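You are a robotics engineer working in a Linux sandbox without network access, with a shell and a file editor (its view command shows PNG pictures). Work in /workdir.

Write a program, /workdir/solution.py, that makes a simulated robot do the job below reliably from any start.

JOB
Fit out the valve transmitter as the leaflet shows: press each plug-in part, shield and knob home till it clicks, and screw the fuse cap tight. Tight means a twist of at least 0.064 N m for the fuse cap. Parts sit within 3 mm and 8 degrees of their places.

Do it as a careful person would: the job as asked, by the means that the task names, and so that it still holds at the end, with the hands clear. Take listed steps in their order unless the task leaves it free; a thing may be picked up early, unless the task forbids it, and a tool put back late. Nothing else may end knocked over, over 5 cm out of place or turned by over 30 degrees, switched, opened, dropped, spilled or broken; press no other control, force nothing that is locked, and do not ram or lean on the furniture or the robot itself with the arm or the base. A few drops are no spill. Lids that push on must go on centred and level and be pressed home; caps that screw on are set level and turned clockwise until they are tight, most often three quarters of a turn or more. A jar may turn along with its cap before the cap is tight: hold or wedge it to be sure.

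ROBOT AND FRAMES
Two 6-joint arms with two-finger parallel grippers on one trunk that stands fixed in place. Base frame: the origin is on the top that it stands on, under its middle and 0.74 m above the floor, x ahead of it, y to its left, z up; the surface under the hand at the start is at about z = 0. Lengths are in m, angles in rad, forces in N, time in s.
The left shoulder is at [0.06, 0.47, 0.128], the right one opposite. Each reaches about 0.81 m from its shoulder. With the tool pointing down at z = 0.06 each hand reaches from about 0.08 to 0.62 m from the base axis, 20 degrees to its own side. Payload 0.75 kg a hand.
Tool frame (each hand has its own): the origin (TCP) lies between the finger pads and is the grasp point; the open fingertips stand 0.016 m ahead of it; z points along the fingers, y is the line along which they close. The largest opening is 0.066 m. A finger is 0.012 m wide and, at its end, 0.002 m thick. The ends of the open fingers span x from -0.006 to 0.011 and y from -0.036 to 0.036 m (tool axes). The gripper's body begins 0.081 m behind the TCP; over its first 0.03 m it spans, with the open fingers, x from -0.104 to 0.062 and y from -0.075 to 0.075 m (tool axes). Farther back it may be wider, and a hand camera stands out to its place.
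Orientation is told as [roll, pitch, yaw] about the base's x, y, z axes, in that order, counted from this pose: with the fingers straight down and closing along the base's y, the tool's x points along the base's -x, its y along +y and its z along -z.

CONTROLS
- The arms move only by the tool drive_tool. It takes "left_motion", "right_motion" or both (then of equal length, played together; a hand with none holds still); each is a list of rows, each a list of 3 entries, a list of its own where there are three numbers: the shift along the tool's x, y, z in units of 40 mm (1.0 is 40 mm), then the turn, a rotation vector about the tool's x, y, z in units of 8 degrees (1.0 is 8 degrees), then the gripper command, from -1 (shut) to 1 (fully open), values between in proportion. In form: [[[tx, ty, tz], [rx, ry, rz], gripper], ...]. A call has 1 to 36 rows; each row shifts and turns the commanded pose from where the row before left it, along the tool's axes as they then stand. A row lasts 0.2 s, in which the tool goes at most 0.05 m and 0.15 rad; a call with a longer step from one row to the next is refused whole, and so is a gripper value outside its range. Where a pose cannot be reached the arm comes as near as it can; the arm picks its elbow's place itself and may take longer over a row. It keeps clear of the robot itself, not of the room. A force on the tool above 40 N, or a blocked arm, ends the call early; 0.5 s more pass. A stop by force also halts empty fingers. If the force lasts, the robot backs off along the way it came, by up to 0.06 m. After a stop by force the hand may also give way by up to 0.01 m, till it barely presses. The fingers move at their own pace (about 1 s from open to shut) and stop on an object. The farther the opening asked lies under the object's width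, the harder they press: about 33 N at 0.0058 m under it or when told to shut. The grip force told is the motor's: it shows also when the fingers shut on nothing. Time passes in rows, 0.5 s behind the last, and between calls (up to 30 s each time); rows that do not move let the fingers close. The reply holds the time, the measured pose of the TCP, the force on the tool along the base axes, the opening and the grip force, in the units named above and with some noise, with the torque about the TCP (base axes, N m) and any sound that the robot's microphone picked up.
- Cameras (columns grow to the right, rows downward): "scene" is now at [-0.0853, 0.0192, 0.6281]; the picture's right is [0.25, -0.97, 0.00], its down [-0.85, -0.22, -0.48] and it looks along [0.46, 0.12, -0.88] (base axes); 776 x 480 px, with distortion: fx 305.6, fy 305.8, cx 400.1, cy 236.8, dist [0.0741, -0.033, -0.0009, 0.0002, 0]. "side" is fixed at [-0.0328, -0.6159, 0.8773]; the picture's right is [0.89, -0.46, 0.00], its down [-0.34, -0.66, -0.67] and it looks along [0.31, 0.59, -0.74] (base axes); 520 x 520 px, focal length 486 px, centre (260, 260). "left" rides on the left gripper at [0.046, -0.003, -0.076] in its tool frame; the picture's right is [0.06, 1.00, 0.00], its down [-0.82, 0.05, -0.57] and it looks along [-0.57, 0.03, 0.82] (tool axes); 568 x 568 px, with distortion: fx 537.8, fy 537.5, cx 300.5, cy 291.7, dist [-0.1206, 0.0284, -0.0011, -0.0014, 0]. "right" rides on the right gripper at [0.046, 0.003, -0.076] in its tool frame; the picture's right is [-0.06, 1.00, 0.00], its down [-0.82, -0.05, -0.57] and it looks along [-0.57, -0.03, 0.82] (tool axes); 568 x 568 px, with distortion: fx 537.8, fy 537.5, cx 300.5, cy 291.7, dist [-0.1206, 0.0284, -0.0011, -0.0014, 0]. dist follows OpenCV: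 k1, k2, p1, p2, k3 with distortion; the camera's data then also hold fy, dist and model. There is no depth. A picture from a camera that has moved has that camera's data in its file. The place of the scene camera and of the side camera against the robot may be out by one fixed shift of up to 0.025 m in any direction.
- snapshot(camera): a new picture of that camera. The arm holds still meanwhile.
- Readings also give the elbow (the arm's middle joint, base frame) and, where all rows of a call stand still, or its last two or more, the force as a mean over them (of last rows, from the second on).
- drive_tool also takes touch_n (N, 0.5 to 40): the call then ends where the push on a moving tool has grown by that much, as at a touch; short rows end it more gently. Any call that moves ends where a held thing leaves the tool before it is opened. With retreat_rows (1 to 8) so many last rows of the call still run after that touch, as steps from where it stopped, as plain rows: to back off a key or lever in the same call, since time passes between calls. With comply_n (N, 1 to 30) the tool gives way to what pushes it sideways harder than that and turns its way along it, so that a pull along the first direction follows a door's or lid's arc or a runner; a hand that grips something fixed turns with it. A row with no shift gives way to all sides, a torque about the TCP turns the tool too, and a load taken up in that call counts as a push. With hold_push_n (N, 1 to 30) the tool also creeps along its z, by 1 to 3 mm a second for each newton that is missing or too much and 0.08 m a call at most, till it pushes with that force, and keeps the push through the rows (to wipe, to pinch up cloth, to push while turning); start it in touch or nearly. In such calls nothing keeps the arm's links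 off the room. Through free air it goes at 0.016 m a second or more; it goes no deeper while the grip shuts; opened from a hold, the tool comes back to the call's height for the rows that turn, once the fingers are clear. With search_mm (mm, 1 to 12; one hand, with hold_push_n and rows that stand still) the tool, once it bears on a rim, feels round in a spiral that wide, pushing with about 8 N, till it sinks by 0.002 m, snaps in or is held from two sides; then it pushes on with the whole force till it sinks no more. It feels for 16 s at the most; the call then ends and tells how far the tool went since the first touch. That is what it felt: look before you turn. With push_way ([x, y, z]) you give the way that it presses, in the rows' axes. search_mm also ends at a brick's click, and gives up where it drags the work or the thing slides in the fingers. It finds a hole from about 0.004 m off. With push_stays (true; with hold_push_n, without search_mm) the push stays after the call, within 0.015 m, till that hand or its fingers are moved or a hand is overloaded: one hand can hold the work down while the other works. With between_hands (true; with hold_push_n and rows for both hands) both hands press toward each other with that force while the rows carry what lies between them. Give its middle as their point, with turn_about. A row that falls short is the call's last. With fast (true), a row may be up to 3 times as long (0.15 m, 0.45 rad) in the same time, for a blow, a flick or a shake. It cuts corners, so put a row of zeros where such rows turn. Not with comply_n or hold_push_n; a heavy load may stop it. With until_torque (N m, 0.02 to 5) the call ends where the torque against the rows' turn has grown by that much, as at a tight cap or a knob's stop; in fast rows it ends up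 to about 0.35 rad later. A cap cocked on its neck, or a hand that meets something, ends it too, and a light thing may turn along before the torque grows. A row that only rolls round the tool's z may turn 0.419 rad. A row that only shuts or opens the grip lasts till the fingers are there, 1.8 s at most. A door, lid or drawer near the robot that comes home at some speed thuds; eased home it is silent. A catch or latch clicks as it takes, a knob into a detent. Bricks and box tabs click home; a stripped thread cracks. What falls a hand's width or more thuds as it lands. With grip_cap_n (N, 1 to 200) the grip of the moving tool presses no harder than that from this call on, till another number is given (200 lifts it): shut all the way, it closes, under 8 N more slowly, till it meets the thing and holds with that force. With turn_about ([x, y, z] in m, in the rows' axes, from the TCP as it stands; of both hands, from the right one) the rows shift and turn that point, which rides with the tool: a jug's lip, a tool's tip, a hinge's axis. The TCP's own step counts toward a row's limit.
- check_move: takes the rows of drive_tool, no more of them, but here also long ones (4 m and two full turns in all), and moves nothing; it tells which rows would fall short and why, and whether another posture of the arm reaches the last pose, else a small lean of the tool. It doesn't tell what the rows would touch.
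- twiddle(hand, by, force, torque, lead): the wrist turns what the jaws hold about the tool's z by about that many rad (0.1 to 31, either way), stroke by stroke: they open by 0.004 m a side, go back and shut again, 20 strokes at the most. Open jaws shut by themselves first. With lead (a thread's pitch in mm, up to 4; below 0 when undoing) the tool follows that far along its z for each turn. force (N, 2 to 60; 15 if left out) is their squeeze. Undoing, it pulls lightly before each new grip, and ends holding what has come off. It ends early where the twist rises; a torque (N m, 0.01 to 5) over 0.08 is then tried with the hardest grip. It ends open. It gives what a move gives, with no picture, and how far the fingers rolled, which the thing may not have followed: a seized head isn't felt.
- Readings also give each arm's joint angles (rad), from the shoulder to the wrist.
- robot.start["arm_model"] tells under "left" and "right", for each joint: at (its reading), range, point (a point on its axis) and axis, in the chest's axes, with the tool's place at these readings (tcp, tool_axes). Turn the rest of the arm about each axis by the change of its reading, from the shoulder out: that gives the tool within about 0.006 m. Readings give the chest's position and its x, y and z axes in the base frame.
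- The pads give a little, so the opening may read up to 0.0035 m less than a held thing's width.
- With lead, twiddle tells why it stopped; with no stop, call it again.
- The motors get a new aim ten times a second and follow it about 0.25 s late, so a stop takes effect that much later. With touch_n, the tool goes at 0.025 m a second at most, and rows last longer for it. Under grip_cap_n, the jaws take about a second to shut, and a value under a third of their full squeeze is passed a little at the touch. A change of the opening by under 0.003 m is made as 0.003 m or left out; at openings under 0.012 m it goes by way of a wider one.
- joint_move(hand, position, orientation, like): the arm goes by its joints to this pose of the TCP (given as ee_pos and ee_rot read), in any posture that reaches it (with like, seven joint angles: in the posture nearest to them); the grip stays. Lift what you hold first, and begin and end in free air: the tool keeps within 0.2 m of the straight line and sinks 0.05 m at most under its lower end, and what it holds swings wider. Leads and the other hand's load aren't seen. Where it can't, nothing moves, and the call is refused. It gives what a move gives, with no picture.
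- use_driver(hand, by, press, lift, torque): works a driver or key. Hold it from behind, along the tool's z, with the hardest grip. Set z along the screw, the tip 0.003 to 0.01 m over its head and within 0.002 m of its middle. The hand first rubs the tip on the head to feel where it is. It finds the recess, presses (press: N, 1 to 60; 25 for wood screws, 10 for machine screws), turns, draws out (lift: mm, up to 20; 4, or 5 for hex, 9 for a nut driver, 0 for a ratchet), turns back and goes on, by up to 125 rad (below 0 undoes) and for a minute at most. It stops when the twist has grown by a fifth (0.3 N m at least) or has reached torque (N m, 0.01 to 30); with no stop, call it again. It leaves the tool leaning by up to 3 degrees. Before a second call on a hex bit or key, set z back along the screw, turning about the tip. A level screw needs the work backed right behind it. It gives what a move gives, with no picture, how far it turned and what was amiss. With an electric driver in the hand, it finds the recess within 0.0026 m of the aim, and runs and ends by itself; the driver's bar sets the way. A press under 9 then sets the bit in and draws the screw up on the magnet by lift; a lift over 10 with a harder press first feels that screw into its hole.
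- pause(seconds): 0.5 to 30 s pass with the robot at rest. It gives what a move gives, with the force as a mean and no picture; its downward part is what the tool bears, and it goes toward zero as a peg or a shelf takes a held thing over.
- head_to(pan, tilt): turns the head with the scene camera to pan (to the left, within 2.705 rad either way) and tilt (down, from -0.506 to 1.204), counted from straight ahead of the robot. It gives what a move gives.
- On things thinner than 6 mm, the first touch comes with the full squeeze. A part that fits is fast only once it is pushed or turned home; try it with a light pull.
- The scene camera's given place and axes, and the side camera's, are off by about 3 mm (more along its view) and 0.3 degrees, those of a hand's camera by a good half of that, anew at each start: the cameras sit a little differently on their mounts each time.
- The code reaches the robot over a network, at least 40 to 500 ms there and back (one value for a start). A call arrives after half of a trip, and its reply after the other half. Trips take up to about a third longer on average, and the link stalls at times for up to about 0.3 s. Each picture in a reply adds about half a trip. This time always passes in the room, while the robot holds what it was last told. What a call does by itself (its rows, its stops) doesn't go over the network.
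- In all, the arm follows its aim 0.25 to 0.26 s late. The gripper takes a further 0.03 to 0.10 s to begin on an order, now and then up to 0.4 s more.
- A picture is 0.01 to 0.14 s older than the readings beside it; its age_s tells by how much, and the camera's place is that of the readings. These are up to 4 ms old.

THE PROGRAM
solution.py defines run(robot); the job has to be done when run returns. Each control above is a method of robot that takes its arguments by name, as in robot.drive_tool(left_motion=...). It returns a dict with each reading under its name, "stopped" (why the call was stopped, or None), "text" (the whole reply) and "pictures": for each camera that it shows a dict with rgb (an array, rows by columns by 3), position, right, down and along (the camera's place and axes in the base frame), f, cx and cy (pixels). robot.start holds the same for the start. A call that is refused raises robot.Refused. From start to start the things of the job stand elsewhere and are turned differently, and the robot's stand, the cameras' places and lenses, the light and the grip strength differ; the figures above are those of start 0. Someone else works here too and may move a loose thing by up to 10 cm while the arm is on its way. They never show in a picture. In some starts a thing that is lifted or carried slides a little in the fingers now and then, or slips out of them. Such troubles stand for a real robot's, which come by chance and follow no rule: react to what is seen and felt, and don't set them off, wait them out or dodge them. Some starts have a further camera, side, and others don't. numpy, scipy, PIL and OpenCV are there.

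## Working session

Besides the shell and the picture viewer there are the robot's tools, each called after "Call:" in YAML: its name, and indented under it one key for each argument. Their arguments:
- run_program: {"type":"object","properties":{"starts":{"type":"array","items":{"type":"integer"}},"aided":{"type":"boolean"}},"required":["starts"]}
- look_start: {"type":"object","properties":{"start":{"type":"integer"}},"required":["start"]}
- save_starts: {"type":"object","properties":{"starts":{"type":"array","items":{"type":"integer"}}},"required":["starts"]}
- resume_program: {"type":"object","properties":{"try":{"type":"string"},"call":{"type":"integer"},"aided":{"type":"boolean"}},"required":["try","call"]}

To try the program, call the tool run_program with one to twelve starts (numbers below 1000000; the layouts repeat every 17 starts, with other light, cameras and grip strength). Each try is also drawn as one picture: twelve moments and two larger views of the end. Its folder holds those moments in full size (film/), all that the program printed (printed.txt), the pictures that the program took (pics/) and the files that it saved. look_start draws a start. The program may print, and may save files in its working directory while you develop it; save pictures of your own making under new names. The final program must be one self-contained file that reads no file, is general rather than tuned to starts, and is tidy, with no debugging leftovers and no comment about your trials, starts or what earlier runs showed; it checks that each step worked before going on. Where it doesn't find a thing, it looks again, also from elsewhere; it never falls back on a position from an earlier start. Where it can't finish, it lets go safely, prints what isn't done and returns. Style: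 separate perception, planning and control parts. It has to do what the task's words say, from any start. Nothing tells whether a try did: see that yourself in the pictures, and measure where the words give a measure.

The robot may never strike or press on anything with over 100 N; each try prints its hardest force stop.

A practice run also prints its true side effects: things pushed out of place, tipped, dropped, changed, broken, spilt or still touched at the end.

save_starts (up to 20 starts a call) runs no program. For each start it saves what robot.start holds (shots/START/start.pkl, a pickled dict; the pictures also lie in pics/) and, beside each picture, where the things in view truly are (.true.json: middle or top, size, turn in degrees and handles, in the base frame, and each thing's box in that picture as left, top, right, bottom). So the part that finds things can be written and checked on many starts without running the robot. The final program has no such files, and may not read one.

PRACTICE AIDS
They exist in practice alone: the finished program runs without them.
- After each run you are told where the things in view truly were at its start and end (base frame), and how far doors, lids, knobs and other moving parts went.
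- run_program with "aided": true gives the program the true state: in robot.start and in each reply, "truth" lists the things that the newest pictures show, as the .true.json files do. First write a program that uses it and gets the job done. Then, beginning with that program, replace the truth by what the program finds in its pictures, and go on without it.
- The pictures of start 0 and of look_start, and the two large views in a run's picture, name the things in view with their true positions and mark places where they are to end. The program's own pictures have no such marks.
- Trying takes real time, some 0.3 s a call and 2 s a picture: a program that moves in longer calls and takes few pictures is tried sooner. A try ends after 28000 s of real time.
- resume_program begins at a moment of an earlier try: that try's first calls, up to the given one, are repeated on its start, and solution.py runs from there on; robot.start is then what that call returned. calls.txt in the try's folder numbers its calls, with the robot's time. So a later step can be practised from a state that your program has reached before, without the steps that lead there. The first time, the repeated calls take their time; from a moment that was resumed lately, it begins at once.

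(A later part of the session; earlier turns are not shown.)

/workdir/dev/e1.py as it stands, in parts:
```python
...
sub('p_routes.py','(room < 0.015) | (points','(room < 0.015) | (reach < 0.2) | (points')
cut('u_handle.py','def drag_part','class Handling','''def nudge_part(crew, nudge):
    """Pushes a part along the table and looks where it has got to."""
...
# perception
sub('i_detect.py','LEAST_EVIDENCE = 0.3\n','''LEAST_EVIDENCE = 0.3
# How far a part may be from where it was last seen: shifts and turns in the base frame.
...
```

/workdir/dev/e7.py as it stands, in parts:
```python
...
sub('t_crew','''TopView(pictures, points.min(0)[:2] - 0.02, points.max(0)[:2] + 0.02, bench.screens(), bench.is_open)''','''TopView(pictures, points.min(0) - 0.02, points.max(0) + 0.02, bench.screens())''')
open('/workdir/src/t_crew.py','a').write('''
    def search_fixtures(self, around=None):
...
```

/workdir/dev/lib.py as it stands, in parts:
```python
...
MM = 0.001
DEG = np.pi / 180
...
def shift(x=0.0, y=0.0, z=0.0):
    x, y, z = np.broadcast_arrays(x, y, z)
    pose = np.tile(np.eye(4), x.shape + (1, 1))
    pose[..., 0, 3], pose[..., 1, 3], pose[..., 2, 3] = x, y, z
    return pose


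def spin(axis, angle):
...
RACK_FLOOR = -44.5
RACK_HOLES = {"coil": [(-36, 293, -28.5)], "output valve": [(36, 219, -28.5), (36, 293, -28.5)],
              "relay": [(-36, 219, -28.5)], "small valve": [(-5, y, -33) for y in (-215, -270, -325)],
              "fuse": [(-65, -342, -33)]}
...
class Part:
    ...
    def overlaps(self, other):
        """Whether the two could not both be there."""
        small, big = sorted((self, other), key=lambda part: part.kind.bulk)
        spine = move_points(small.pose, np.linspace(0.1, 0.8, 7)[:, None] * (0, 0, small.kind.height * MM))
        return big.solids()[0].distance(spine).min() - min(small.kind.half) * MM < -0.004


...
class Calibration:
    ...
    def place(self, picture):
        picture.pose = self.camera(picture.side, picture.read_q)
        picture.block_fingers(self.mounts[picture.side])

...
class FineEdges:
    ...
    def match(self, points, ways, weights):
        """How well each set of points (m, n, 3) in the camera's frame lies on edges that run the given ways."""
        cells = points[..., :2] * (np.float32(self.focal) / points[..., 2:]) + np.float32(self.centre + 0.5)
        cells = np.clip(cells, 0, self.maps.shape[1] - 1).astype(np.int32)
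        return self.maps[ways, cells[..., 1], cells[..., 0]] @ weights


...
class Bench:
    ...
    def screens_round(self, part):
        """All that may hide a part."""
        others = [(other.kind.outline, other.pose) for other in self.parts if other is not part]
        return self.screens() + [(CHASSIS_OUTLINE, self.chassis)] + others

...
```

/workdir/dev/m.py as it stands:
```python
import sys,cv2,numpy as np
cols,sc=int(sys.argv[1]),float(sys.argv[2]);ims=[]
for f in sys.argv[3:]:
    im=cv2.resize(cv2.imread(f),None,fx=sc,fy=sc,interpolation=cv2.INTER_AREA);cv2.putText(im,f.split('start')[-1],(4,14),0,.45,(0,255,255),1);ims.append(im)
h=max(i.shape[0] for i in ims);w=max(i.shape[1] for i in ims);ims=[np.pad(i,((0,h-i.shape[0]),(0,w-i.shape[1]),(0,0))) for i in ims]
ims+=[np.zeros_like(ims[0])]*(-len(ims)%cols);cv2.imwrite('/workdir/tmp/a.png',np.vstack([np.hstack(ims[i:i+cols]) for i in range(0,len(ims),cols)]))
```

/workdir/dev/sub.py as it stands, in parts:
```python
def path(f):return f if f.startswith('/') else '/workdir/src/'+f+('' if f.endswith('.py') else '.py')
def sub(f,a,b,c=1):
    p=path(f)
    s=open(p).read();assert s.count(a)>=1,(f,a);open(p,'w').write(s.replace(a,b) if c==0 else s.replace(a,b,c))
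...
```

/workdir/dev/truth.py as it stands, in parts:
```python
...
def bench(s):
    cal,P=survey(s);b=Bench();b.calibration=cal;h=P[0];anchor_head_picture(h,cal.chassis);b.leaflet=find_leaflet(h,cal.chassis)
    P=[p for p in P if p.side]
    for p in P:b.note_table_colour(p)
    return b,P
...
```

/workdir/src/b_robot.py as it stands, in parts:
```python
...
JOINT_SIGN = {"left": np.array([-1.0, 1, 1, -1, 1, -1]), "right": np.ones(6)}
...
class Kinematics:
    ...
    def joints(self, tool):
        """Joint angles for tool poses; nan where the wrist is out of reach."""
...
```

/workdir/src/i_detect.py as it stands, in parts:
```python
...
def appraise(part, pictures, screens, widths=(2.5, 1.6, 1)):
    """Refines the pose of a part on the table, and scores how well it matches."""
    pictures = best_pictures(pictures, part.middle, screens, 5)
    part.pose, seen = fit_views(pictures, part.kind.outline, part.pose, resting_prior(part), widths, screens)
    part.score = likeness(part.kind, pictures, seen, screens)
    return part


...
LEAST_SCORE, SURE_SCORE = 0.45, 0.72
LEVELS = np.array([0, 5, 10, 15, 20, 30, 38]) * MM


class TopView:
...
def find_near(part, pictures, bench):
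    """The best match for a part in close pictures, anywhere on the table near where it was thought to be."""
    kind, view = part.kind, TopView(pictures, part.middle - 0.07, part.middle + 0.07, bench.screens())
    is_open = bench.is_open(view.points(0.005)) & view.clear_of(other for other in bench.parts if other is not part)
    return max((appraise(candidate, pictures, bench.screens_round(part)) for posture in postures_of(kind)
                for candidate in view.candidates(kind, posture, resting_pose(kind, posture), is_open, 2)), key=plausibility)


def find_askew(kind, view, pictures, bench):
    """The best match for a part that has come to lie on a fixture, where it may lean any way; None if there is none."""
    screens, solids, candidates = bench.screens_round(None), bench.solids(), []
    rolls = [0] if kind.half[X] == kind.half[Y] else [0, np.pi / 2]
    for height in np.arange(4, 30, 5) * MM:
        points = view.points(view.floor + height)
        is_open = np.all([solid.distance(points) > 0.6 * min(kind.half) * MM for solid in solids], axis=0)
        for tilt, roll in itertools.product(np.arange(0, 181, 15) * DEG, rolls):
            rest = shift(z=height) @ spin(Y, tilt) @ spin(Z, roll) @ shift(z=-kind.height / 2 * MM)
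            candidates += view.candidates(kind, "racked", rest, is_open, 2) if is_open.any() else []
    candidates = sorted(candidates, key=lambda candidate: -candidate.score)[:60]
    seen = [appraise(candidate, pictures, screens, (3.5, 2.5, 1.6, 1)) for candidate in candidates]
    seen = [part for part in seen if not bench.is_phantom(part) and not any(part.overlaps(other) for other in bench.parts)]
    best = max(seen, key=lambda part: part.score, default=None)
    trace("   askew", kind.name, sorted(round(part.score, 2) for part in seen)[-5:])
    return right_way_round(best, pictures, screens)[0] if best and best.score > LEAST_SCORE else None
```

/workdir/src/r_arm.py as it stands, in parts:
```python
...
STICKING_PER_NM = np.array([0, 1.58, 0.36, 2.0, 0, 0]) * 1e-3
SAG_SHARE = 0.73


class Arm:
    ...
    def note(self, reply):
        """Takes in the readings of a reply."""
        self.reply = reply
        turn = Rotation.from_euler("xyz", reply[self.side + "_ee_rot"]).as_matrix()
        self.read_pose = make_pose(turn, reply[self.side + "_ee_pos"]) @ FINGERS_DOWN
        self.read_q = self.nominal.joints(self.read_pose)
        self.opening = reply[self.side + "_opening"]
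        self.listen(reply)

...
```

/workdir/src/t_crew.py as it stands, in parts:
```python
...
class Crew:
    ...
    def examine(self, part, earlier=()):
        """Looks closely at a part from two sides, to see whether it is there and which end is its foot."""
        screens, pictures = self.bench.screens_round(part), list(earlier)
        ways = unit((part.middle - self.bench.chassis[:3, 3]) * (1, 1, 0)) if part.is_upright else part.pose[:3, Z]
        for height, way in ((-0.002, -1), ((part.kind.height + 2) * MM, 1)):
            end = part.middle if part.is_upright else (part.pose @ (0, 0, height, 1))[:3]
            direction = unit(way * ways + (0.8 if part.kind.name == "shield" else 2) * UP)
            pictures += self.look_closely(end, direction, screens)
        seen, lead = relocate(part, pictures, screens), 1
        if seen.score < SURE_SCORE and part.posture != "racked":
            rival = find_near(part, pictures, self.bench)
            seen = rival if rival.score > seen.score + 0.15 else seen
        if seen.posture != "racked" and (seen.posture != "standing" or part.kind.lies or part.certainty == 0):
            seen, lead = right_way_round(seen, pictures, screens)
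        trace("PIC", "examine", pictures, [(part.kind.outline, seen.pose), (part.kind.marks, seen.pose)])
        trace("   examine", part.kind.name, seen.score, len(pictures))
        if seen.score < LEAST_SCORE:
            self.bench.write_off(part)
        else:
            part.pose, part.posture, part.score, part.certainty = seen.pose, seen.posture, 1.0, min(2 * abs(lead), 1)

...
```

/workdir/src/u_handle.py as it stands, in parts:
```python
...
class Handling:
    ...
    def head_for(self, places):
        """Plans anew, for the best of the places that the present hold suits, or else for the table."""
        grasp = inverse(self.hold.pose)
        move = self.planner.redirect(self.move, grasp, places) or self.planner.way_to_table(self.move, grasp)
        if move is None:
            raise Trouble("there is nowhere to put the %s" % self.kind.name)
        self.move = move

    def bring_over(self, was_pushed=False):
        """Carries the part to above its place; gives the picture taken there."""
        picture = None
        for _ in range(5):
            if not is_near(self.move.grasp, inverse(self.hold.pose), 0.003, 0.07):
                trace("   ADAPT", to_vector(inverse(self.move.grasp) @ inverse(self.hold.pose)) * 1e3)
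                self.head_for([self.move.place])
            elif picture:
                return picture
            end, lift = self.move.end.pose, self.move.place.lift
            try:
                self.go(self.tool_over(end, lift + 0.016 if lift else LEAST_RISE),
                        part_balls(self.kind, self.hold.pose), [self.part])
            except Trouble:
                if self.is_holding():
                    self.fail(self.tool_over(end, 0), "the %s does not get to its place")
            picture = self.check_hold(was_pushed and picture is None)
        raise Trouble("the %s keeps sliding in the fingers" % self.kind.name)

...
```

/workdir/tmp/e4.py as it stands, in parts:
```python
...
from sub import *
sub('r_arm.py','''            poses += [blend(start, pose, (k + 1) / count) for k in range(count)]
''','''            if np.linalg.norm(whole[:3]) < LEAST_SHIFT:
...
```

View /workdir/tmp/a.png

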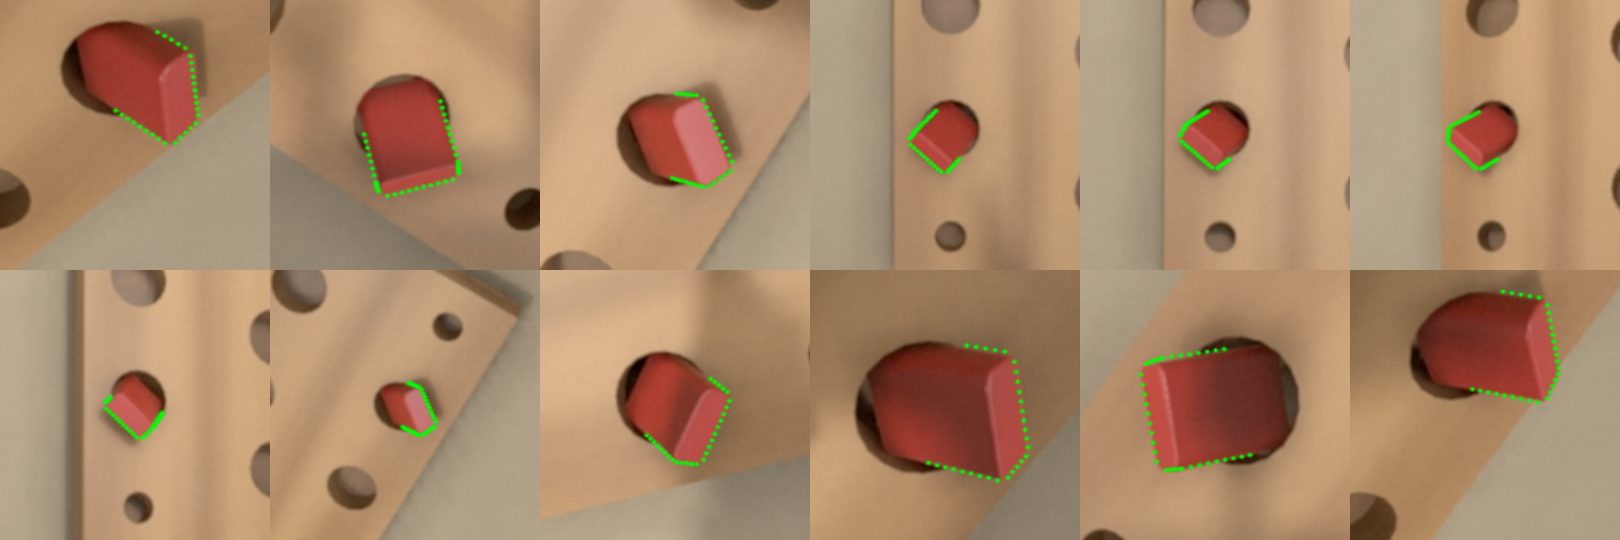

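```bash
cd /workdir; export OMP_NUM_THREADS=1 OPENBLAS_NUM_THREADS=1; cat > tmp/e.py <<'E'
import sys;sys.path.insert(0,'dev')
from sub import *
sub('i_detect.py','''def find_askew(kind''','''def toppled_guesses(kind, chassis):
    """A part as it may have fallen over in its rack; the crystals are thin enough for that."""
    holes = RACK_HOLES[kind.name] if kind.name.endswith("crystal") else ()
    return [Part(kind, chassis @ shift(x * MM, y * MM, RACK_FLOOR * MM) @ spin(Z, turn) @ TOPPLED, "racked")
            for x, y, _ in holes for turn in np.arange(0, 360, 20) * DEG]


def find_toppled(part, pictures, bench):
    """The best match in close pictures for a part that stood in a rack and may have fallen over there."""
    near = [guess for guess in toppled_guesses(part.kind, bench.chassis) if guess.overlaps(part)]
    return max((appraise(guess, pictures, bench.screens_round(part)) for guess in near + [replace(part)]),
               key=lambda seen: seen.score)


def find_askew(kind''')
sub('i_detect.py','''key=lambda candidate: -candidate.score)[:60]
''','''key=lambda candidate: -candidate.score)[:60]
    candidates += toppled_guesses(kind, bench.chassis)
''')
sub('i_detect.py','''LEVELS = np.array([0, 5, 10, 15, 20, 30, 38]) * MM
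''','''LEVELS = np.array([0, 5, 10, 15, 20, 30, 38]) * MM
TOPPLED = shift(-4.8 * MM, 0, 4 * MM) @ spin(Y, 43 * DEG)      # a crystal that leans on the rim of a rack's hole
''')
sub('t_crew.py','''        if seen.score < SURE_SCORE and part.posture != "racked":
            rival = find_near(part, pictures, self.bench)
''','''        if seen.score < SURE_SCORE:
            rival = (find_toppled if part.posture == "racked" else find_near)(part, pictures, self.bench)
''')
sub('u_handle.py','''                self.head_for([self.move.place])
''','''                # It stays upright in a rack only if it is set down true, which cannot be counted on after a slide.
                self.head_for([] if self.move.place.posture == "racked" else [self.move.place])
''')
sub('r_arm.py','''        self.read_q = self.nominal.joints(self.read_pose)
''','''        angles = np.delete(reply[self.side + "_joint angles"], 2) * JOINT_SIGN[self.side]
        # The pose is read more finely than the angles, but says little about an arm that is nearly straight.
        self.read_q = self.nominal.joints(self.read_pose) if angles[2] > STRAIGHT_ELBOW else angles
''')
sub('r_arm.py','''SAG_SHARE = 0.73
''','''SAG_SHARE = 0.73
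STRAIGHT_ELBOW = 0.4
''')
E
python tmp/e.py; python dev/build.py dev/job.py; sed -n 1,38p src/b_robot.py; awk '/^STEP 0/{f=1} /^STEP 1 /{f=0} f' runs/043_start121/out.txt | grep -v "settle\|travel\|track" | cut -c1-150 | head -48
```

```text
# ======================================================================
# The robot: kinematics and outline
# ======================================================================

SIDES = ("left", "right")
OTHER_SIDE = {"left": "right", "right": "left"}
SHOULDER = {"left": np.array([0.06, 0.47, 0.128]), "right": np.array([0.06, -0.47, 0.128])}
JOINT_SIGN = {"left": np.array([-1.0, 1, 1, -1, 1, -1]), "right": np.ones(6)}
ELBOW = (0.05955, 0.0, 0.3)
FOREARM = 0.3
HAND = 0.1997
FULL_OPENING = 0.066
FINGERS_DOWN = np.diag([-1.0, 1.0, -1.0, 1.0])
# The wrist is only ever bent one way, so that no path crosses its straight posture.
JOINT_RANGE = {
    "left": np.array([(-1.335, -1.3, 0.3, -3.0, 0.25, -3.0), (1.1, 1.18, 2.95, 3.0, 2.17, 3.0)]),
    "right": np.array([(-1.1, -1.3, 0.3, -3.0, 0.25, -3.0), (1.335, 1.18, 2.95, 3.0, 2.17, 3.0)])}


class Kinematics:
    """An arm's links; `seating` is how its base is shifted and tilted from where it should be."""

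    def __init__(self, side, seating=np.eye(4)):
        self.side = side
        self.base = shift(*SHOULDER[side]) @ seating

    def links(self, q):
        """Poses of the upper arm, the forearm and the tool at joint angles q (..., 6)."""
        upper = self.base @ spin(Z, q[..., 0]) @ spin(Y, q[..., 1])
        fore = upper @ shift(*ELBOW) @ spin(Y, q[..., 2] - np.pi / 2)
        wrist = fore @ shift(x=FOREARM) @ spin(X, q[..., 3]) @ spin(Y, q[..., 4]) @ spin(X, q[..., 5])
        return upper, fore, wrist @ shift(x=HAND) @ spin(Y, np.pi / 2)

    def tool(self, q):
        return self.links(q)[2]

STEP 0 coil #119 clicks 0
MOVE #119 t=310.9 coil lying [460.  181.2  14.4] left tau -75 [-11.   0.  60.] -> fitted [ 403.2 -125.7   57. ] cost 15.731 39.0 47.0 cpu 93
   before grasp 0.529 0.438 [  2.8  -4.4 -10.5  12.9   5.1   0. ]
   TRUE pre #121 [9.9 3.5 1.6] (90, -170.0) 89.88
   way round coil 0.132 0.483 0.448
MOVE #121 t=346.1 coil lying [450.6 174.   14.4] left tau -75 [-11.   0.  60.] -> fitted [ 403.2 -125.7   57. ] cost 16.636 39.0 47.0 cpu 96
   before grasp 0.58 0.479 [  1.1   0.1 -10.3  -7.9  -3.9   0.2]
   TRUE pre #123 [20.1  5.1  1.7] (90, -170.0) 89.856
   way round coil 0.117 0.486 0.482
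MOVE #123 t=350.7 coil lying [440.4 172.4  14.4] left tau 55 [ 9.  0. 42.] -> fitted [ 403.2 -125.7   57. ] cost 14.919 47.0 47.0 cpu 98
   before grasp 0.517 0.781 [-0.2  0.8 -1.5 25.7  4.1  0. ]
   TRUE pre #125 [21.5  5.5  0.7] (90, -170.0) 89.852
   way round coil 0.052 0.78 0.817
   shut 28.5 31.0 [-0.3  0.6  0.2] [0.2 0.3 0.2]
   in hand 0.313 [ 0.3 -0.2 -0.2 -0.5 -0.4  0. ]
   in hand 0.315 [ 0.1 -0.2 -0.1 -0.4  0.1  0. ]
   TRUE ref #133 [21.7  5.1  0.6] (90, -93.0) 89.846
   slide 0.0 [0. 0.] 0.314 0.314 0.314 down [0.6 0.8]
   in hand 0.263 [-0.2 -0.2 -0.3 -0.2  0.7  0. ]
   TRUE held #135 [21.8  5.9  0.4] (90, -103.0) 89.793
   slide 0.0 [0. 0.] 0.214 0.214 0.214 down [-0.8  0.6]
   in hand 0.244 [ 0.  -0.4 -0.5 -2.2  0.4  0. ]
   TRUE held #137 [-0.4  2.8 21. ] (1, 143.0) 0.336
   chassis [ 0.1 -0. ] 0.82 73
   hover [ 0.2 -0.6 15.   2.9 -0.1  5. ]
   sink 0 [ 1.  -0.2  8.9  0.7 -3.1 -0.5] [ 0.9  0.2 -1.7]
   sink 0 [ 0.5 -0.4  1.7  0.5 -2.9  1.7] [ 0.9 -1.2 -0.6]
   sink 0 [ 0.9  0.5 -0.3  2.7  0.2 -2.4] [-1.   2.7  1. ]
   sink 0 [ 1.2  0.2 -1.5  1.6 -0.8 -0.7] [ 0.1 -0.4  1.9]
   sink 0 [ 1.2 -0.5 -2.5  0.4 -0.8  1.9] [ 0.6 -3.   3.1]
   sink 0 [ 1.5 -0.3 -4.5  0.4 -2.8  3. ] [-0.2 -0.4  1.9]
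   sink 0 [ 1.7 -0.2 -7.   0.4 -4.8  2.1] [ 0.3 -0.2  0.9]
   sink 0 [ 0.9 -0.2 -7.9  0.3 -0.7  1.1] [ 0.3 -1.3  2.9]
   sink 3 [  1.7  -0.3 -10.5   1.4  -1.6   2.6] [ 1.9 -1.   7.9]
   sink 3 [  1.6   0.1 -10.2  -2.6   0.3  -0.6] [-0.3  0.7 10.5]
   sink 6 [ 1.6  0.3 -9.7 -3.8  4.4 -2. ] [ 2.5 -6.8 11. ]
   sink 9 [ 1.7 -0.4 -9.9  4.1  2.5  4.5] [ 3.1 -3.1 12. ]
   sink 12 [  1.8  -1.4 -10.7  15.1  -3.2  11. ] [  5.6 -11.   15. ]
   sink 15 [  2.2  -2.4 -10.4  20.7  -1.8  16.8] [  7.8 -11.7  18.1]
   sink 18 [  2.2  -2.2 -10.1  24.    0.4  15.9] [  9.6 -20.2  22.7]
   sink 21 [  2.3  -2.  -10.   27.9   0.7  16.1] [ 10.3 -24.3  26.8]
   STOPPED stopped in row 3 (left hand): the force on the tool passed its limit at 40 N (the readings are from after the stop); the commanded pose is 
   sink 24 [ 1.9 -3.1 -9.8 31.9  1.  19.4] [ 0.8  0.5 -1.2]
   OUTCOME silent [ 403.2 -125.7   57. ]
   let go
   press right [[-69.7 -70.6  12.3]
 [-69.6  70.8  12.3]
 [-17.4   0.  -98.5]]
```

```bash
cd /workdir; awk '/^STEP 9/{f=1} /^STEP 10 /{f=0} f' runs/043_start130/out.txt | grep -v "settle\|travel\|track\|in hand" | cut -c1-140 | sed -n 20,110p
```

```text
   sink 9 [-0.7 -0.2  1.8 -2.2  5.2  1.1] [-0.6  1.  12.7]
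   sink 12 [-0.7 -0.2  1.8 -3.9  5.3 -0.8] [-0.8 -1.8 12.5]
   sink 15 [-0.6 -0.1  1.6 -2.1  5.2  3.1] [-0.8 -0.1 15.9]
   sink 18 [ 0.3  0.2 -0.  -2.2  1.1  3.2] [-0.5 -0.9 16.2]
   OUTCOME silent [341.3   6.3  50. ]
   slide 0.0 [ 1. -2.] 0.411 0.263 0.411 down [-0.6  0.8]
   TRUE held #478 [ 1.6  2.  -1.4] (0, -171.0) 0.409
   chassis [ 0.2 -0.2] 0.704 115
   hover [ 0.4  0.  20.7 -0.7  1.3  0.5]
   sink 0 [-1.  -0.  17.5 -3.1  3.3  0.5] [1.3 1.5 0.7]
   sink 0 [-1.6 -0.2 17.3 -6.4  9.6 -1.1] [0.6 0.1 2.4]
   sink 3 [-1.6 -0.2 17.2 -6.4  9.6 -1.1] [0.2 1.7 7.4]
   OUTCOME blocked [341.1 -51.7  50. ]
   slide -1.5 [0.5 1.5] 0.421 0.321 0.421 down [-0.6  0.8]
   TRUE held #492 [-0.   2.  -0.6] (1, -170.0) 1.305
   chassis [-0.4  0. ] 0.767 124
   hover [ 0.9 -0.1 18.9 -1.8 -1.6  1.3]
   sink 0 [-1.6 -0.1 13.3 -2.5  5.5  2.3] [ 1.7 -1.3 -3.6]
   sink 0 [-1.6  0.1  5.8 -3.5  4.7 -2.8] [-0.6 -0.9 -1.3]
   sink 0 [-1.2  0.1  2.1  0.6  0.6 -1.4] [ 0.  -1.4 -1.1]
   sink 0 [-2.  -0.5  1.  -1.8  5.6  3.4] [-1.2 -2.5  3.3]
   sink 0 [-2.  -0.5  1.  -1.7  5.5  5.4] [-2.4 -2.9  3.9]
   sink 3 [-2.  -0.5  0.9 -1.8  7.6  3.5] [-1.6  2.2  9.6]
   sink 6 [-1.8 -0.5  0.7 -0.   7.5  6.4] [-2.3 -1.6 11.2]
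   sink 9 [-1.6 -0.4  0.6 -0.   5.5  6.3] [-1.1  0.9 13.2]
   sink 12 [-1.6 -0.4  0.5 -1.8  7.7  3.5] [ 0.   1.  14.4]
   sink 15 [-1.6 -0.5  0.4 -4.3  7.7  4.2] [ 0.5  2.5 16.5]
   sink 18 [-1.6 -0.5  0.4 -4.3  7.7  5.2] [-0.8 -0.5 17.7]
   sink 21 [-1.6 -0.6  0.3 -6.   7.8  3.3] [ 3.5  7.6 22.5]
   sink 24 [-1.6 -0.6  0.3 -6.  11.9  1.4] [ 3.2  7.7 26.1]
   OUTCOME silent [341.1 -51.7  50. ]
   let go
   press right [[-85.5 -49.7  15.1]
 [-48.9  86.8   8.6]
 [-17.4   0.  -98.5]]
   press 0 [ 0.7  0.4  0.1  0.3 -0.4 -2.5] [-4.5 -5.8  1.3]
   press 0 [ 0.8  0.6  0.   0.3 -0.4 -2.5] [ 0.4 -0.6  5.1]
   press 6 [ 0.9  0.7 -0.2  4.4 -1.6 -1.8] [-0.8 -0.3 11.9]
   press 12 [ 0.8  0.6 -0.2  6.7 -3.7 -1.5] [ 3.5  5.6 18.6]
   press 18 [ 0.7  0.6 -0.3  6.8 -6.  -1.6] [-0.2  0.9 18.1]
   press 24 [ 0.7  0.6 -0.4  6.8 -6.  -1.6] [ 5.7  9.5 33.1]
   STOPPED stopped in row 3 (right hand): the force on the tool passed its limit at 40 N (the readings are from after the stop); the command
MOVE #528 t=1271.0 shield racked [341.1 -51.7  79.8] left tau -25 [ 1.   0.  53.5] -> standing [379.  508.1   0. ] cost 21.418 47.0 47.0 cpu
TROUBLE there is no view of the shield
MOVE #528 t=1271.0 shield racked [341.1 -51.7  79.8] right tau -25 [ 2.   0.  59.4] -> standing [ 455.8 -432.1    0. ] cost 21.425 47.0 47.0
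TROUBLE there is no view of the shield
MOVE #528 t=1271.0 shield racked [341.1 -51.7  79.8] right tau -10 [-7.   0.  53.5] -> standing [ 455.8 -432.1    0. ] cost 21.639 47.0 47.0
   before grasp 0.677 0.609 [ 0.4  0.4  0.4 -4.5 -1.7  0. ]
   TRUE pre #531 [ 0.4  1.3 -0.1] (0, -169.0) 0.279
   shut 28.9 31.0 [0.4 0.2 1.1] [ 0.2 -0.3  1.1]
   TRUE ref #539 [ 0.4  1.3 -0.2] (0, -168.0) 0.146
   slide 0.0 [0. 0.] 0.442 0.442 0.442 down [0.2 1. ]
   TRUE held #541 [ 0.6  1.3 -0.6] (0, -167.0) 0.237
   slide 0.0 [0. 0.] 0.568 0.568 0.568 down [0.2 1. ]
   TRUE held #543 [ 2.3  2.6 -1. ] (0, -152.0) 0.13
   let go
   way round shield 0.711 0.792 0.78
   examine shield 0.792 2
MOVE #555 t=1356.9 shield standing [ 455.8 -432.6   29.9] right tau -15 [ 4.   0.  53.5] -> fitted [341.3   6.3  50. ] cost 10.587 47.0 47.0
   before grasp 0.693 0.806 [ 0.1  0.4 -0.   2.8 -3.1  0. ]
   TRUE pre #557 [2.1 2.4 0.1] (0, -152.0) 0.264
   shut 29.9 31.0 [1.  0.1 0.3] [ 1.3 -0.2  0.5]
   TRUE ref #566 [ 1.9  2.  -0.4] (1, -152.0) 0.12
   slide 0.0 [0. 0.] 0.532 0.532 0.532 down [0.3 1. ]
   TRUE held #568 [ 2.5  1.7 -1.3] (1, -152.0) 0.457
   slide 0.0 [0. 0.] 0.427 0.427 0.427 down [0.3 1. ]
   TRUE held #570 [ 0.6  1.3 -1.3] (0, -92.0) 0.018
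   chassis [-0.2  0.2] 0.795 150
   hover [-0.6 -0.1 19.9  0.1  1.   2.9]
   sink 0 [ 0.   0.2 15.7  0.   0.8 -2.9] [-2.5 -5.6 -2.8]
   sink 0 [-0.  -0.4  5.9 -1.9  0.9  1.2] [-2.7 -4.5 -2.3]
   sink 0 [ 0.1 -0.3  1.9 -1.9 -0.1 -0.5] [-2.6 -4.5 -1.9]
   sink 0 [ 0.7  0.   1.7  0.  -2.1  0.1] [-2.1 -1.3  7.1]
   sink 3 [ 1.3  0.   1.8 -0.  -4.1  0.1] [ 1.2  3.9 11.9]
   sink 6 [ 1.3  0.1  1.8  1.9 -4.3 -2.3] [-3.5 -6.   8. ]
   sink 9 [ 1.5  0.1  1.5  1.9 -5.2 -0.2] [ 0.4  2.1 14. ]
   sink 12 [ 1.1 -0.3  1.4 -0.  -4.2 -0.8] [-1.7 -3.7 13.3]
   sink 15 [ 1.3  0.   1.   1.9 -4.2 -0.2] [-0.2 -0.3 16. ]
   HEARD snap
   sink 18 [ 0.4  0.1 -0.6  1.9 -2.3 -2.2] [-0.8 -0.4 16.1]
   OUTCOME home [341.3   6.3  50. ]
   let go
```

```bash
cd /workdir/runs/043_start121; grep "track" out.txt | head -4 | cut -c1-200; python ../../dev/m.py 4 0.7 o0121_pre.jpg o0123_pre.jpg o0125_pre.jpg o0133_ref.jpg; cd /workdir; export OMP_NUM_THREADS=1; cat dev/errs.py; python dev/errs.py 043 | head -60
```

```text
   track [30.7 45.1 52.7 52.9] [array([ 0.7, -0.5, -0.3]), array([ 1.4, -5.4, -0.3]), array([-9.4, -7.4,  0.7]), array([-9.4, -7.2, -0.8])]
   track [50.8 58.  57.5 57.1] [array([0.6, 0.2, 0.8]), array([-10.2,  -1.6,   0.5]), array([-10.2,  -1.7,   1.1]), array([-10.2,  -1.5,  -0. ])]
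   track [51.7 50.3 34.  35.2] [array([-1.4, -0.3,  1.5]), array([-1.6, -0.3,  2.5]), array([-11.9,  -4.3,  -8.7]), array([-11.4,  -3.4,  -5.4])]
   track [31.3 28.1] [array([ 3.1,  0.4, -0. ]), array([3.1, 2. , 0. ])]
import sys,re,glob,numpy as np
for r in sys.argv[1:]:
  for f in sorted(glob.glob('/workdir/runs/%s*/out.txt'%r)):
    L=[];kind='';sl=''
    for l in open(f):
        if l.startswith('MOVE'):kind=' '.join(l.split('[')[0].split()[3:])
        if l.strip().startswith('slide'):sl=l.split('down')[0].strip()
        m=re.match(r'\s+TRUE (\w+) #(\d+) \[(.*?)\] \((\w+), (.*?)\) (.*)',l)
        if m:L.append((m[1],int(m[2]),np.array(m[3].split(),float),float(m[4]) if m[4]!='None' else np.nan,float(m[6]),kind,sl))
    if not L:continue
    med=np.median([x[2] for x in L],0);print(f.split('/')[-2],len(L),med)
    for t,n,e,tt,te,k,sl in L:
        big=t=='held' and re.search(r'slide (-?[\d.]+) \[(.*?)\]',sl);big=big and (abs(float(big[1]))>2 or np.abs(np.array(big[2].split(),float)).max()>1.2)
        if abs(tt-te)>3 or np.linalg.norm(e-med)>4 or big:print('   ',t,n,k,(e-med).round(1),tt,te,sl if t=='held' else '')
043_start121 109 [ 0.7  1.8 -0.6]
    pre 121 coil lying [9.2 1.7 2.2] 90.0 89.88 
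    pre 123 coil lying [19.4  3.3  2.3] 90.0 89.856 
    pre 125 coil lying [20.8  3.7  1.3] 90.0 89.852 
    ref 133 coil lying [21.   3.3  1.2] 90.0 89.846 
    held 135 coil lying [21.1  4.1  1. ] 90.0 89.793 slide 0.0 [0. 0.] 0.314 0.314 0.314
    held 137 coil lying [-1.1  1.  21.6] 1.0 0.336 slide 0.0 [0. 0.] 0.214 0.214 0.214
    pre 180 coil racked [ 0.7 -7.5  1. ] 29.0 17.176 
    pre 182 coil racked [-1.1 -7.8  1. ] 29.0 14.735 
    pre 214 coil racked [0.3 0.8 0.2] 29.0 20.653 
    held 665 shield lying [ 0.1 -1.3 -0.6] 1.0 0.296 slide 0.0 [-2.   1.5] 0.368 0.317 0.371
043_start125 96 [-2.6 -1.7 -0.7]
    held 468 shield lying [ 0.8 -0.2  0. ] 4.0 2.666 slide 3.0 [0.  1.5] 0.347 0.157 0.353
    ref 586 relay lying [ 4.  -0.5 -1. ] 90.0 90.139 
    held 590 relay lying [ 3.9 -1.9 -1.2] 89.0 89.876 slide 0.0 [0. 0.] 0.521 0.521 0.521
    pre 600 relay lying [ 4.9 -3.  -0.2] 90.0 90.153 
    ref 609 relay lying [ 4.8 -2.2 -0.5] 90.0 90.237 
    held 611 relay lying [ 4.8 -1.8 -0.7] 90.0 90.147 slide 0.0 [0. 0.] 0.412 0.412 0.412
043_start129 97 [ 0.7 -2.2 -0.4]
    pre 126 coil lying [ 7.1 -0.4  0.7] 90.0 89.533 
    ref 135 coil lying [ 7.  -0.6  0.7] 90.0 89.448 
    held 137 coil lying [ 7.4 -1.1  0.6] 90.0 89.538 slide 0.0 [0. 0.] 0.447 0.447 0.447
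    pre 155 output valve lying [ 7.3 -3.3  1.6] 90.0 90.267 
    ref 164 output valve lying [ 7.6 -3.2  1.5] 90.0 90.268 
    held 166 output valve lying [ 7.8 -3.8  0.8] 90.0 90.137 slide 0.0 [0. 0.] 0.48 0.48 0.48
    pre 185 output valve lying [5.3 3.1 2.1] 90.0 90.281 
    ref 194 output valve lying [4.6 2.1 0.5] 90.0 90.244 
    held 196 output valve lying [5.4 2.1 0. ] 90.0 90.051 slide 0.0 [0. 0.] 0.474 0.474 0.474
    held 199 output valve lying [ 6.8  0.  -0.7] 90.0 90.095 slide 0.0 [0. 0.] 0.448 0.448 0.448
    held 222 small valve lying [-4.9 -1.9 -0.3] 90.0 90.088 slide 0.0 [0. 0.] 0.348 0.348 0.348
    pre 233 output valve lying [ 7.7 -0.8  1.2] 90.0 89.968 
    ref 241 output valve lying [ 7.3 -0.2  1.6] 90.0 89.681 
    held 243 output valve lying [ 7.2 -0.3  0.9] 90.0 89.713 slide 0.0 [0. 0.] 0.441 0.441 0.441
    pre 290 cooler standing [6.2 1.3 0.2] 0.0 0.182 
    ref 299 cooler standing [6.6 1.4 0. ] 0.0 0.185 
    held 302 cooler standing [6.5 1.7 0.2] 0.0 0.442 slide 0.0 [0. 0.] 0.477 0.477 0.477
    pre 318 small valve lying [-4.8 -2.9 -0.7] 90.0 90.3 
    ref 327 small valve lying [-4.4 -1.3 -0.6] 90.0 90.255 
    held 329 small valve lying [-4.6  0.3  0.5] 90.0 90.302 slide 0.0 [0. 0.] 0.213 0.213 0.213
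    held 394 small valve lying [-4.7 -1.1  1.1] 90.0 90.161 slide 0.0 [0. 0.] 0.294 0.294 0.295
    pre 404 small valve lying [-4.2 -0.9 -0.3] 90.0 90.049 
    ref 413 small valve lying [-4.3 -0.3 -0.2] 90.0 90.394 
    held 415 small valve lying [-3.9 -1.6 -0.9] 90.0 90.451 slide 0.0 [0. 0.] 0.323 0.323 0.323
    held 494 shield lying [-4.7 -1.5  0.7] 88.0 89.971 slide 0.0 [0. 0.] 0.582 0.582 0.582
    pre 504 shield lying [-4.  -1.1  0.7] 90.0 90.136 
    ref 512 shield lying [-4.1 -1.6 -0.2] 90.0 90.112 
    held 514 shield lying [-4.7 -1.3 -0.4] 90.0 90.26 slide 0.0 [0. 0.] 0.426 0.426 0.426
    held 551 shield lying [-4.2 -1.2 -0.1] 90.0 89.86 slide 0.0 [0. 0.] 0.521 0.521 0.525
    pre 561 shield lying [-4.6  0.5  0.5] 90.0 90.114 
    ref 569 shield lying [-4.6 -0.8 -1.3] 90.0 90.056 
    held 571 shield lying [-4.5 -0.8 -1. ] 90.0 90.126 slide 0.0 [0. 0.] 0.633 0.633 0.633
    pre 595 relay lying [ 5.9 -4.4  0.7] 90.0 90.594 
    ref 603 relay lying [ 5.3 -4.2  0.6] 90.0 90.594 
    held 605 relay lying [ 5.9 -3.9 -0.1] 90.0 90.508 slide 0.0 [0. 0.] 0.46 0.46 0.46
    held 608 relay lying [3.1 0.7 0.7] 7.0 6.294 slide -6.0 [2.5 3.5] 0.376 0.024 0.376
    pre 862 yellow crystal lying [-3.9 -3.5  0.3] 90.0 90.031 
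    ref 871 yellow crystal lying [-3.5 -2.8 -0.3] 90.0 90.318 
    ref 920 blue crystal lying [-4.   0.4 -0.1] 90.0 89.968 
043_start130 95 [ 1.6  1.7 -0.7]
    held 423 shield lying [-1.8 -0.4 -0.2] 0.0 3.268 slide -3.0 [1. 0.] 0.453 0.262 0.453
```

View /workdir/tmp/a.png

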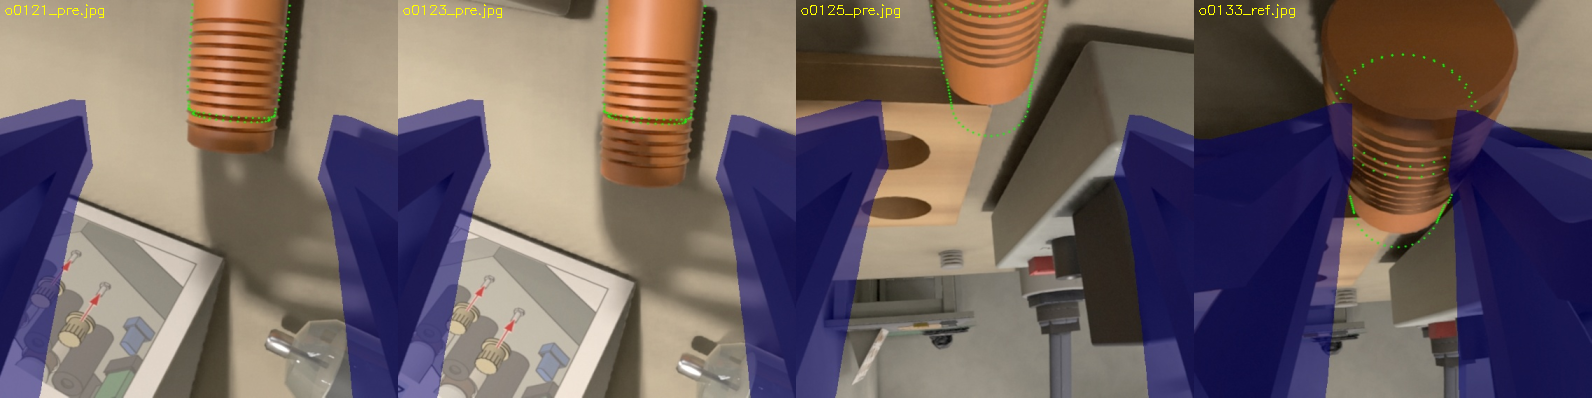

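```bash
cd /workdir; export OMP_NUM_THREADS=1; cat > tmp/s.py <<'E'
import re,glob,numpy as np
n=0
for f in sorted(glob.glob('runs/04[123]_start*/out.txt')):
    L=open(f).read().split('\n');kind=''
    E=[np.array(m[1].split(),float) for l in L for m in [re.match(r'\s+TRUE \w+ #\d+ \[(.*?)\]',l)] if m]
    if not E:continue
    med=np.median(E,0)
    for i,l in enumerate(L):
        if l.startswith('MOVE'): kind=' '.join(l.split('[')[0].split()[3:])
        m=re.match(r'\s+before grasp (\S+) (\S+) \[(.*?)\]',l)
        if m and 'lying' in kind:
            n+=1;v=np.array(m[3].split(),float);t=re.match(r'\s+TRUE \w+ #(\d+) \[(.*?)\] \(\w+, (.*?)\)',L[i+1])
            if abs(v[2])>3 and float(m[1])>.3 and float(m[2])>.225:
                ev=re.match(r'\s+track \[(.*?)\]',L[i-1])[1].split()
                print(f[5:17],kind[:-6],m[1],m[2],'lat %.1f ax %.1f'%(np.hypot(*v[:2]),v[2]),ev,t and (t[1],(np.array(t[2].split(),float)-med).round(0)[:2].tolist()))
print(n)
E
python tmp/s.py
```

```text
041_start82/ small valve 0.527 1.065 lat 0.3 ax -3.9 ['39.1', '52.7', '48.9', '50.6'] ('256', [1.0, -4.0])
041_start82/ small valve 0.481 0.923 lat 1.3 ax -3.6 ['40.', '48.1', '45.3', '45.9'] ('316', [0.0, -3.0])
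041_start99/ small valve 0.5 0.955 lat 0.2 ax -4.5 ['41.5', '50.', '48.1', '46.4'] ('355', [-0.0, 4.0])
042_start103 small valve 0.404 0.841 lat 0.6 ax -4.6 ['33.', '40.4', '39.9', '27.3'] ('485', [-4.0, -4.0])
042_start110 small valve 0.371 0.77 lat 1.2 ax 3.7 ['37.1', '42.3', '35.7', '38.9'] ('275', [2.0, 3.0])
042_start110 small valve 0.539 1.086 lat 0.3 ax -10.3 ['45.6', '50.7', '53.9', '47.4'] ('302', [-1.0, 4.0])
043_start121 coil 0.529 0.438 lat 5.2 ax -10.5 ['30.7', '45.1', '52.7', '52.9'] ('121', [9.0, 2.0])
043_start121 coil 0.58 0.479 lat 1.1 ax -10.3 ['50.8', '58.', '57.5', '57.1'] ('123', [19.0, 3.0])
043_start133 small valve 0.498 0.973 lat 0.1 ax -4.4 ['40.8', '49.8', '48.7', '38.7'] ('342', [-0.0, 3.0])
043_start133 small valve 0.447 0.887 lat 0.2 ax -6.7 ['20.9', '43.5', '44.', '44.7'] ('455', [0.0, 0.0])
412
```

```bash
cd /workdir; export OMP_NUM_THREADS=1; cat > tmp/s.py <<'E'
import re,glob,numpy as np
for f in sorted(glob.glob('runs/0[34][0-9]_start*/out.txt')):
    if int(f[5:8])<37:continue
    L=open(f).read().split('\n');kind='';S=[]
    for i,l in enumerate(L):
        if l.startswith('MOVE'): kind=' '.join(l.split('[')[0].split()[3:-1])
        if 'hover' in l:S=[]
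        m=re.match(r'\s+sink (\d+) \[(.*?)\]',l)
        if m:S.append((int(m[1]),float(m[2].split()[2])))
        if 'OUTCOME' in l and len(S)>1 and S[-1][0]>15 and S[-2][1]-S[-1][1]>1.45 and 'silent' in l:
            nx=next((x for x in L[i:i+4] if 'slide' in x),'')
            print(f[5:17],kind,S[-3:],nx[:50])
E
python tmp/s.py
```

```text
037_start38/ shield [(15, 0.4), (18, 0.3), (21, -1.5)]    slide 1.5 [-2.  1.] 0.397 0.163 0.397 down [0.7
039_start41/ shield [(15, 1.8), (18, 1.5), (21, -0.4)] 
039_start56/ shield [(18, -0.8), (18, -1.1), (21, -3.5)]    slide 3.0 [-3.  2.] 0.405 0.032 0.405 down [0.7
039_start56/ shield [(18, -0.2), (21, -1.2), (21, -2.9)]    slide 1.5 [-3.5  2.5] 0.369 0.004 0.369 down [0
041_start37/ shield [(15, -2.7), (18, -4.1), (18, -6.0)]    slide 0.0 [ 2.5 -3. ] 0.347 0.276 0.347 down [-
041_start50/ shield [(21, -2.6), (21, -2.9), (24, -5.3)]    slide 0.0 [2. 1.] 0.539 -0.024 0.539 down [-0.8
041_start50/ shield [(18, -1.2), (18, -1.5), (21, -3.0)]    slide 0.0 [-2.5  3. ] 0.263 0.203 0.272 down [0
041_start50/ shield [(15, 0.9), (18, 0.6), (21, -21.0)] 
042_start103 shield [(15, -0.4), (18, -1.4), (21, -3.2)]    slide 0.0 [0.5 1. ] 0.541 0.306 0.541 down [0.3
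042_start106 shield [(21, -2.5), (21, -3.2), (24, -6.5)]    slide 1.5 [-3.  2.] 0.34 0.026 0.346 down [0.7 
042_start107 shield [(15, 0.5), (18, -0.3), (21, -3.4)]    slide 3.0 [-3.5  2.5] 0.427 -0.003 0.427 down [
042_start107 shield [(15, 0.6), (18, 0.1), (21, -2.7)]    slide 3.0 [-3.5  3. ] 0.393 0.054 0.393 down [0
042_start109 shield [(15, 0.9), (18, 0.1), (21, -2.2)] 
042_start109 red crystal [(15, 2.4), (18, 1.9), (21, -0.3)] 
042_start110 shield [(18, 0.5), (21, -0.2), (24, -2.0)]    slide -1.5 [0.5 0. ] 0.397 0.329 0.397 down [-0
043_start130 shield [(12, 1.8), (15, 1.6), (18, -0.0)]    slide 0.0 [ 1. -2.] 0.411 0.263 0.411 down [-0.
043_start133 shield [(18, -2.7), (21, -3.3), (24, -7.6)]    slide -1.5 [2. 0.] 0.404 0.01 0.404 down [-0.6 
```

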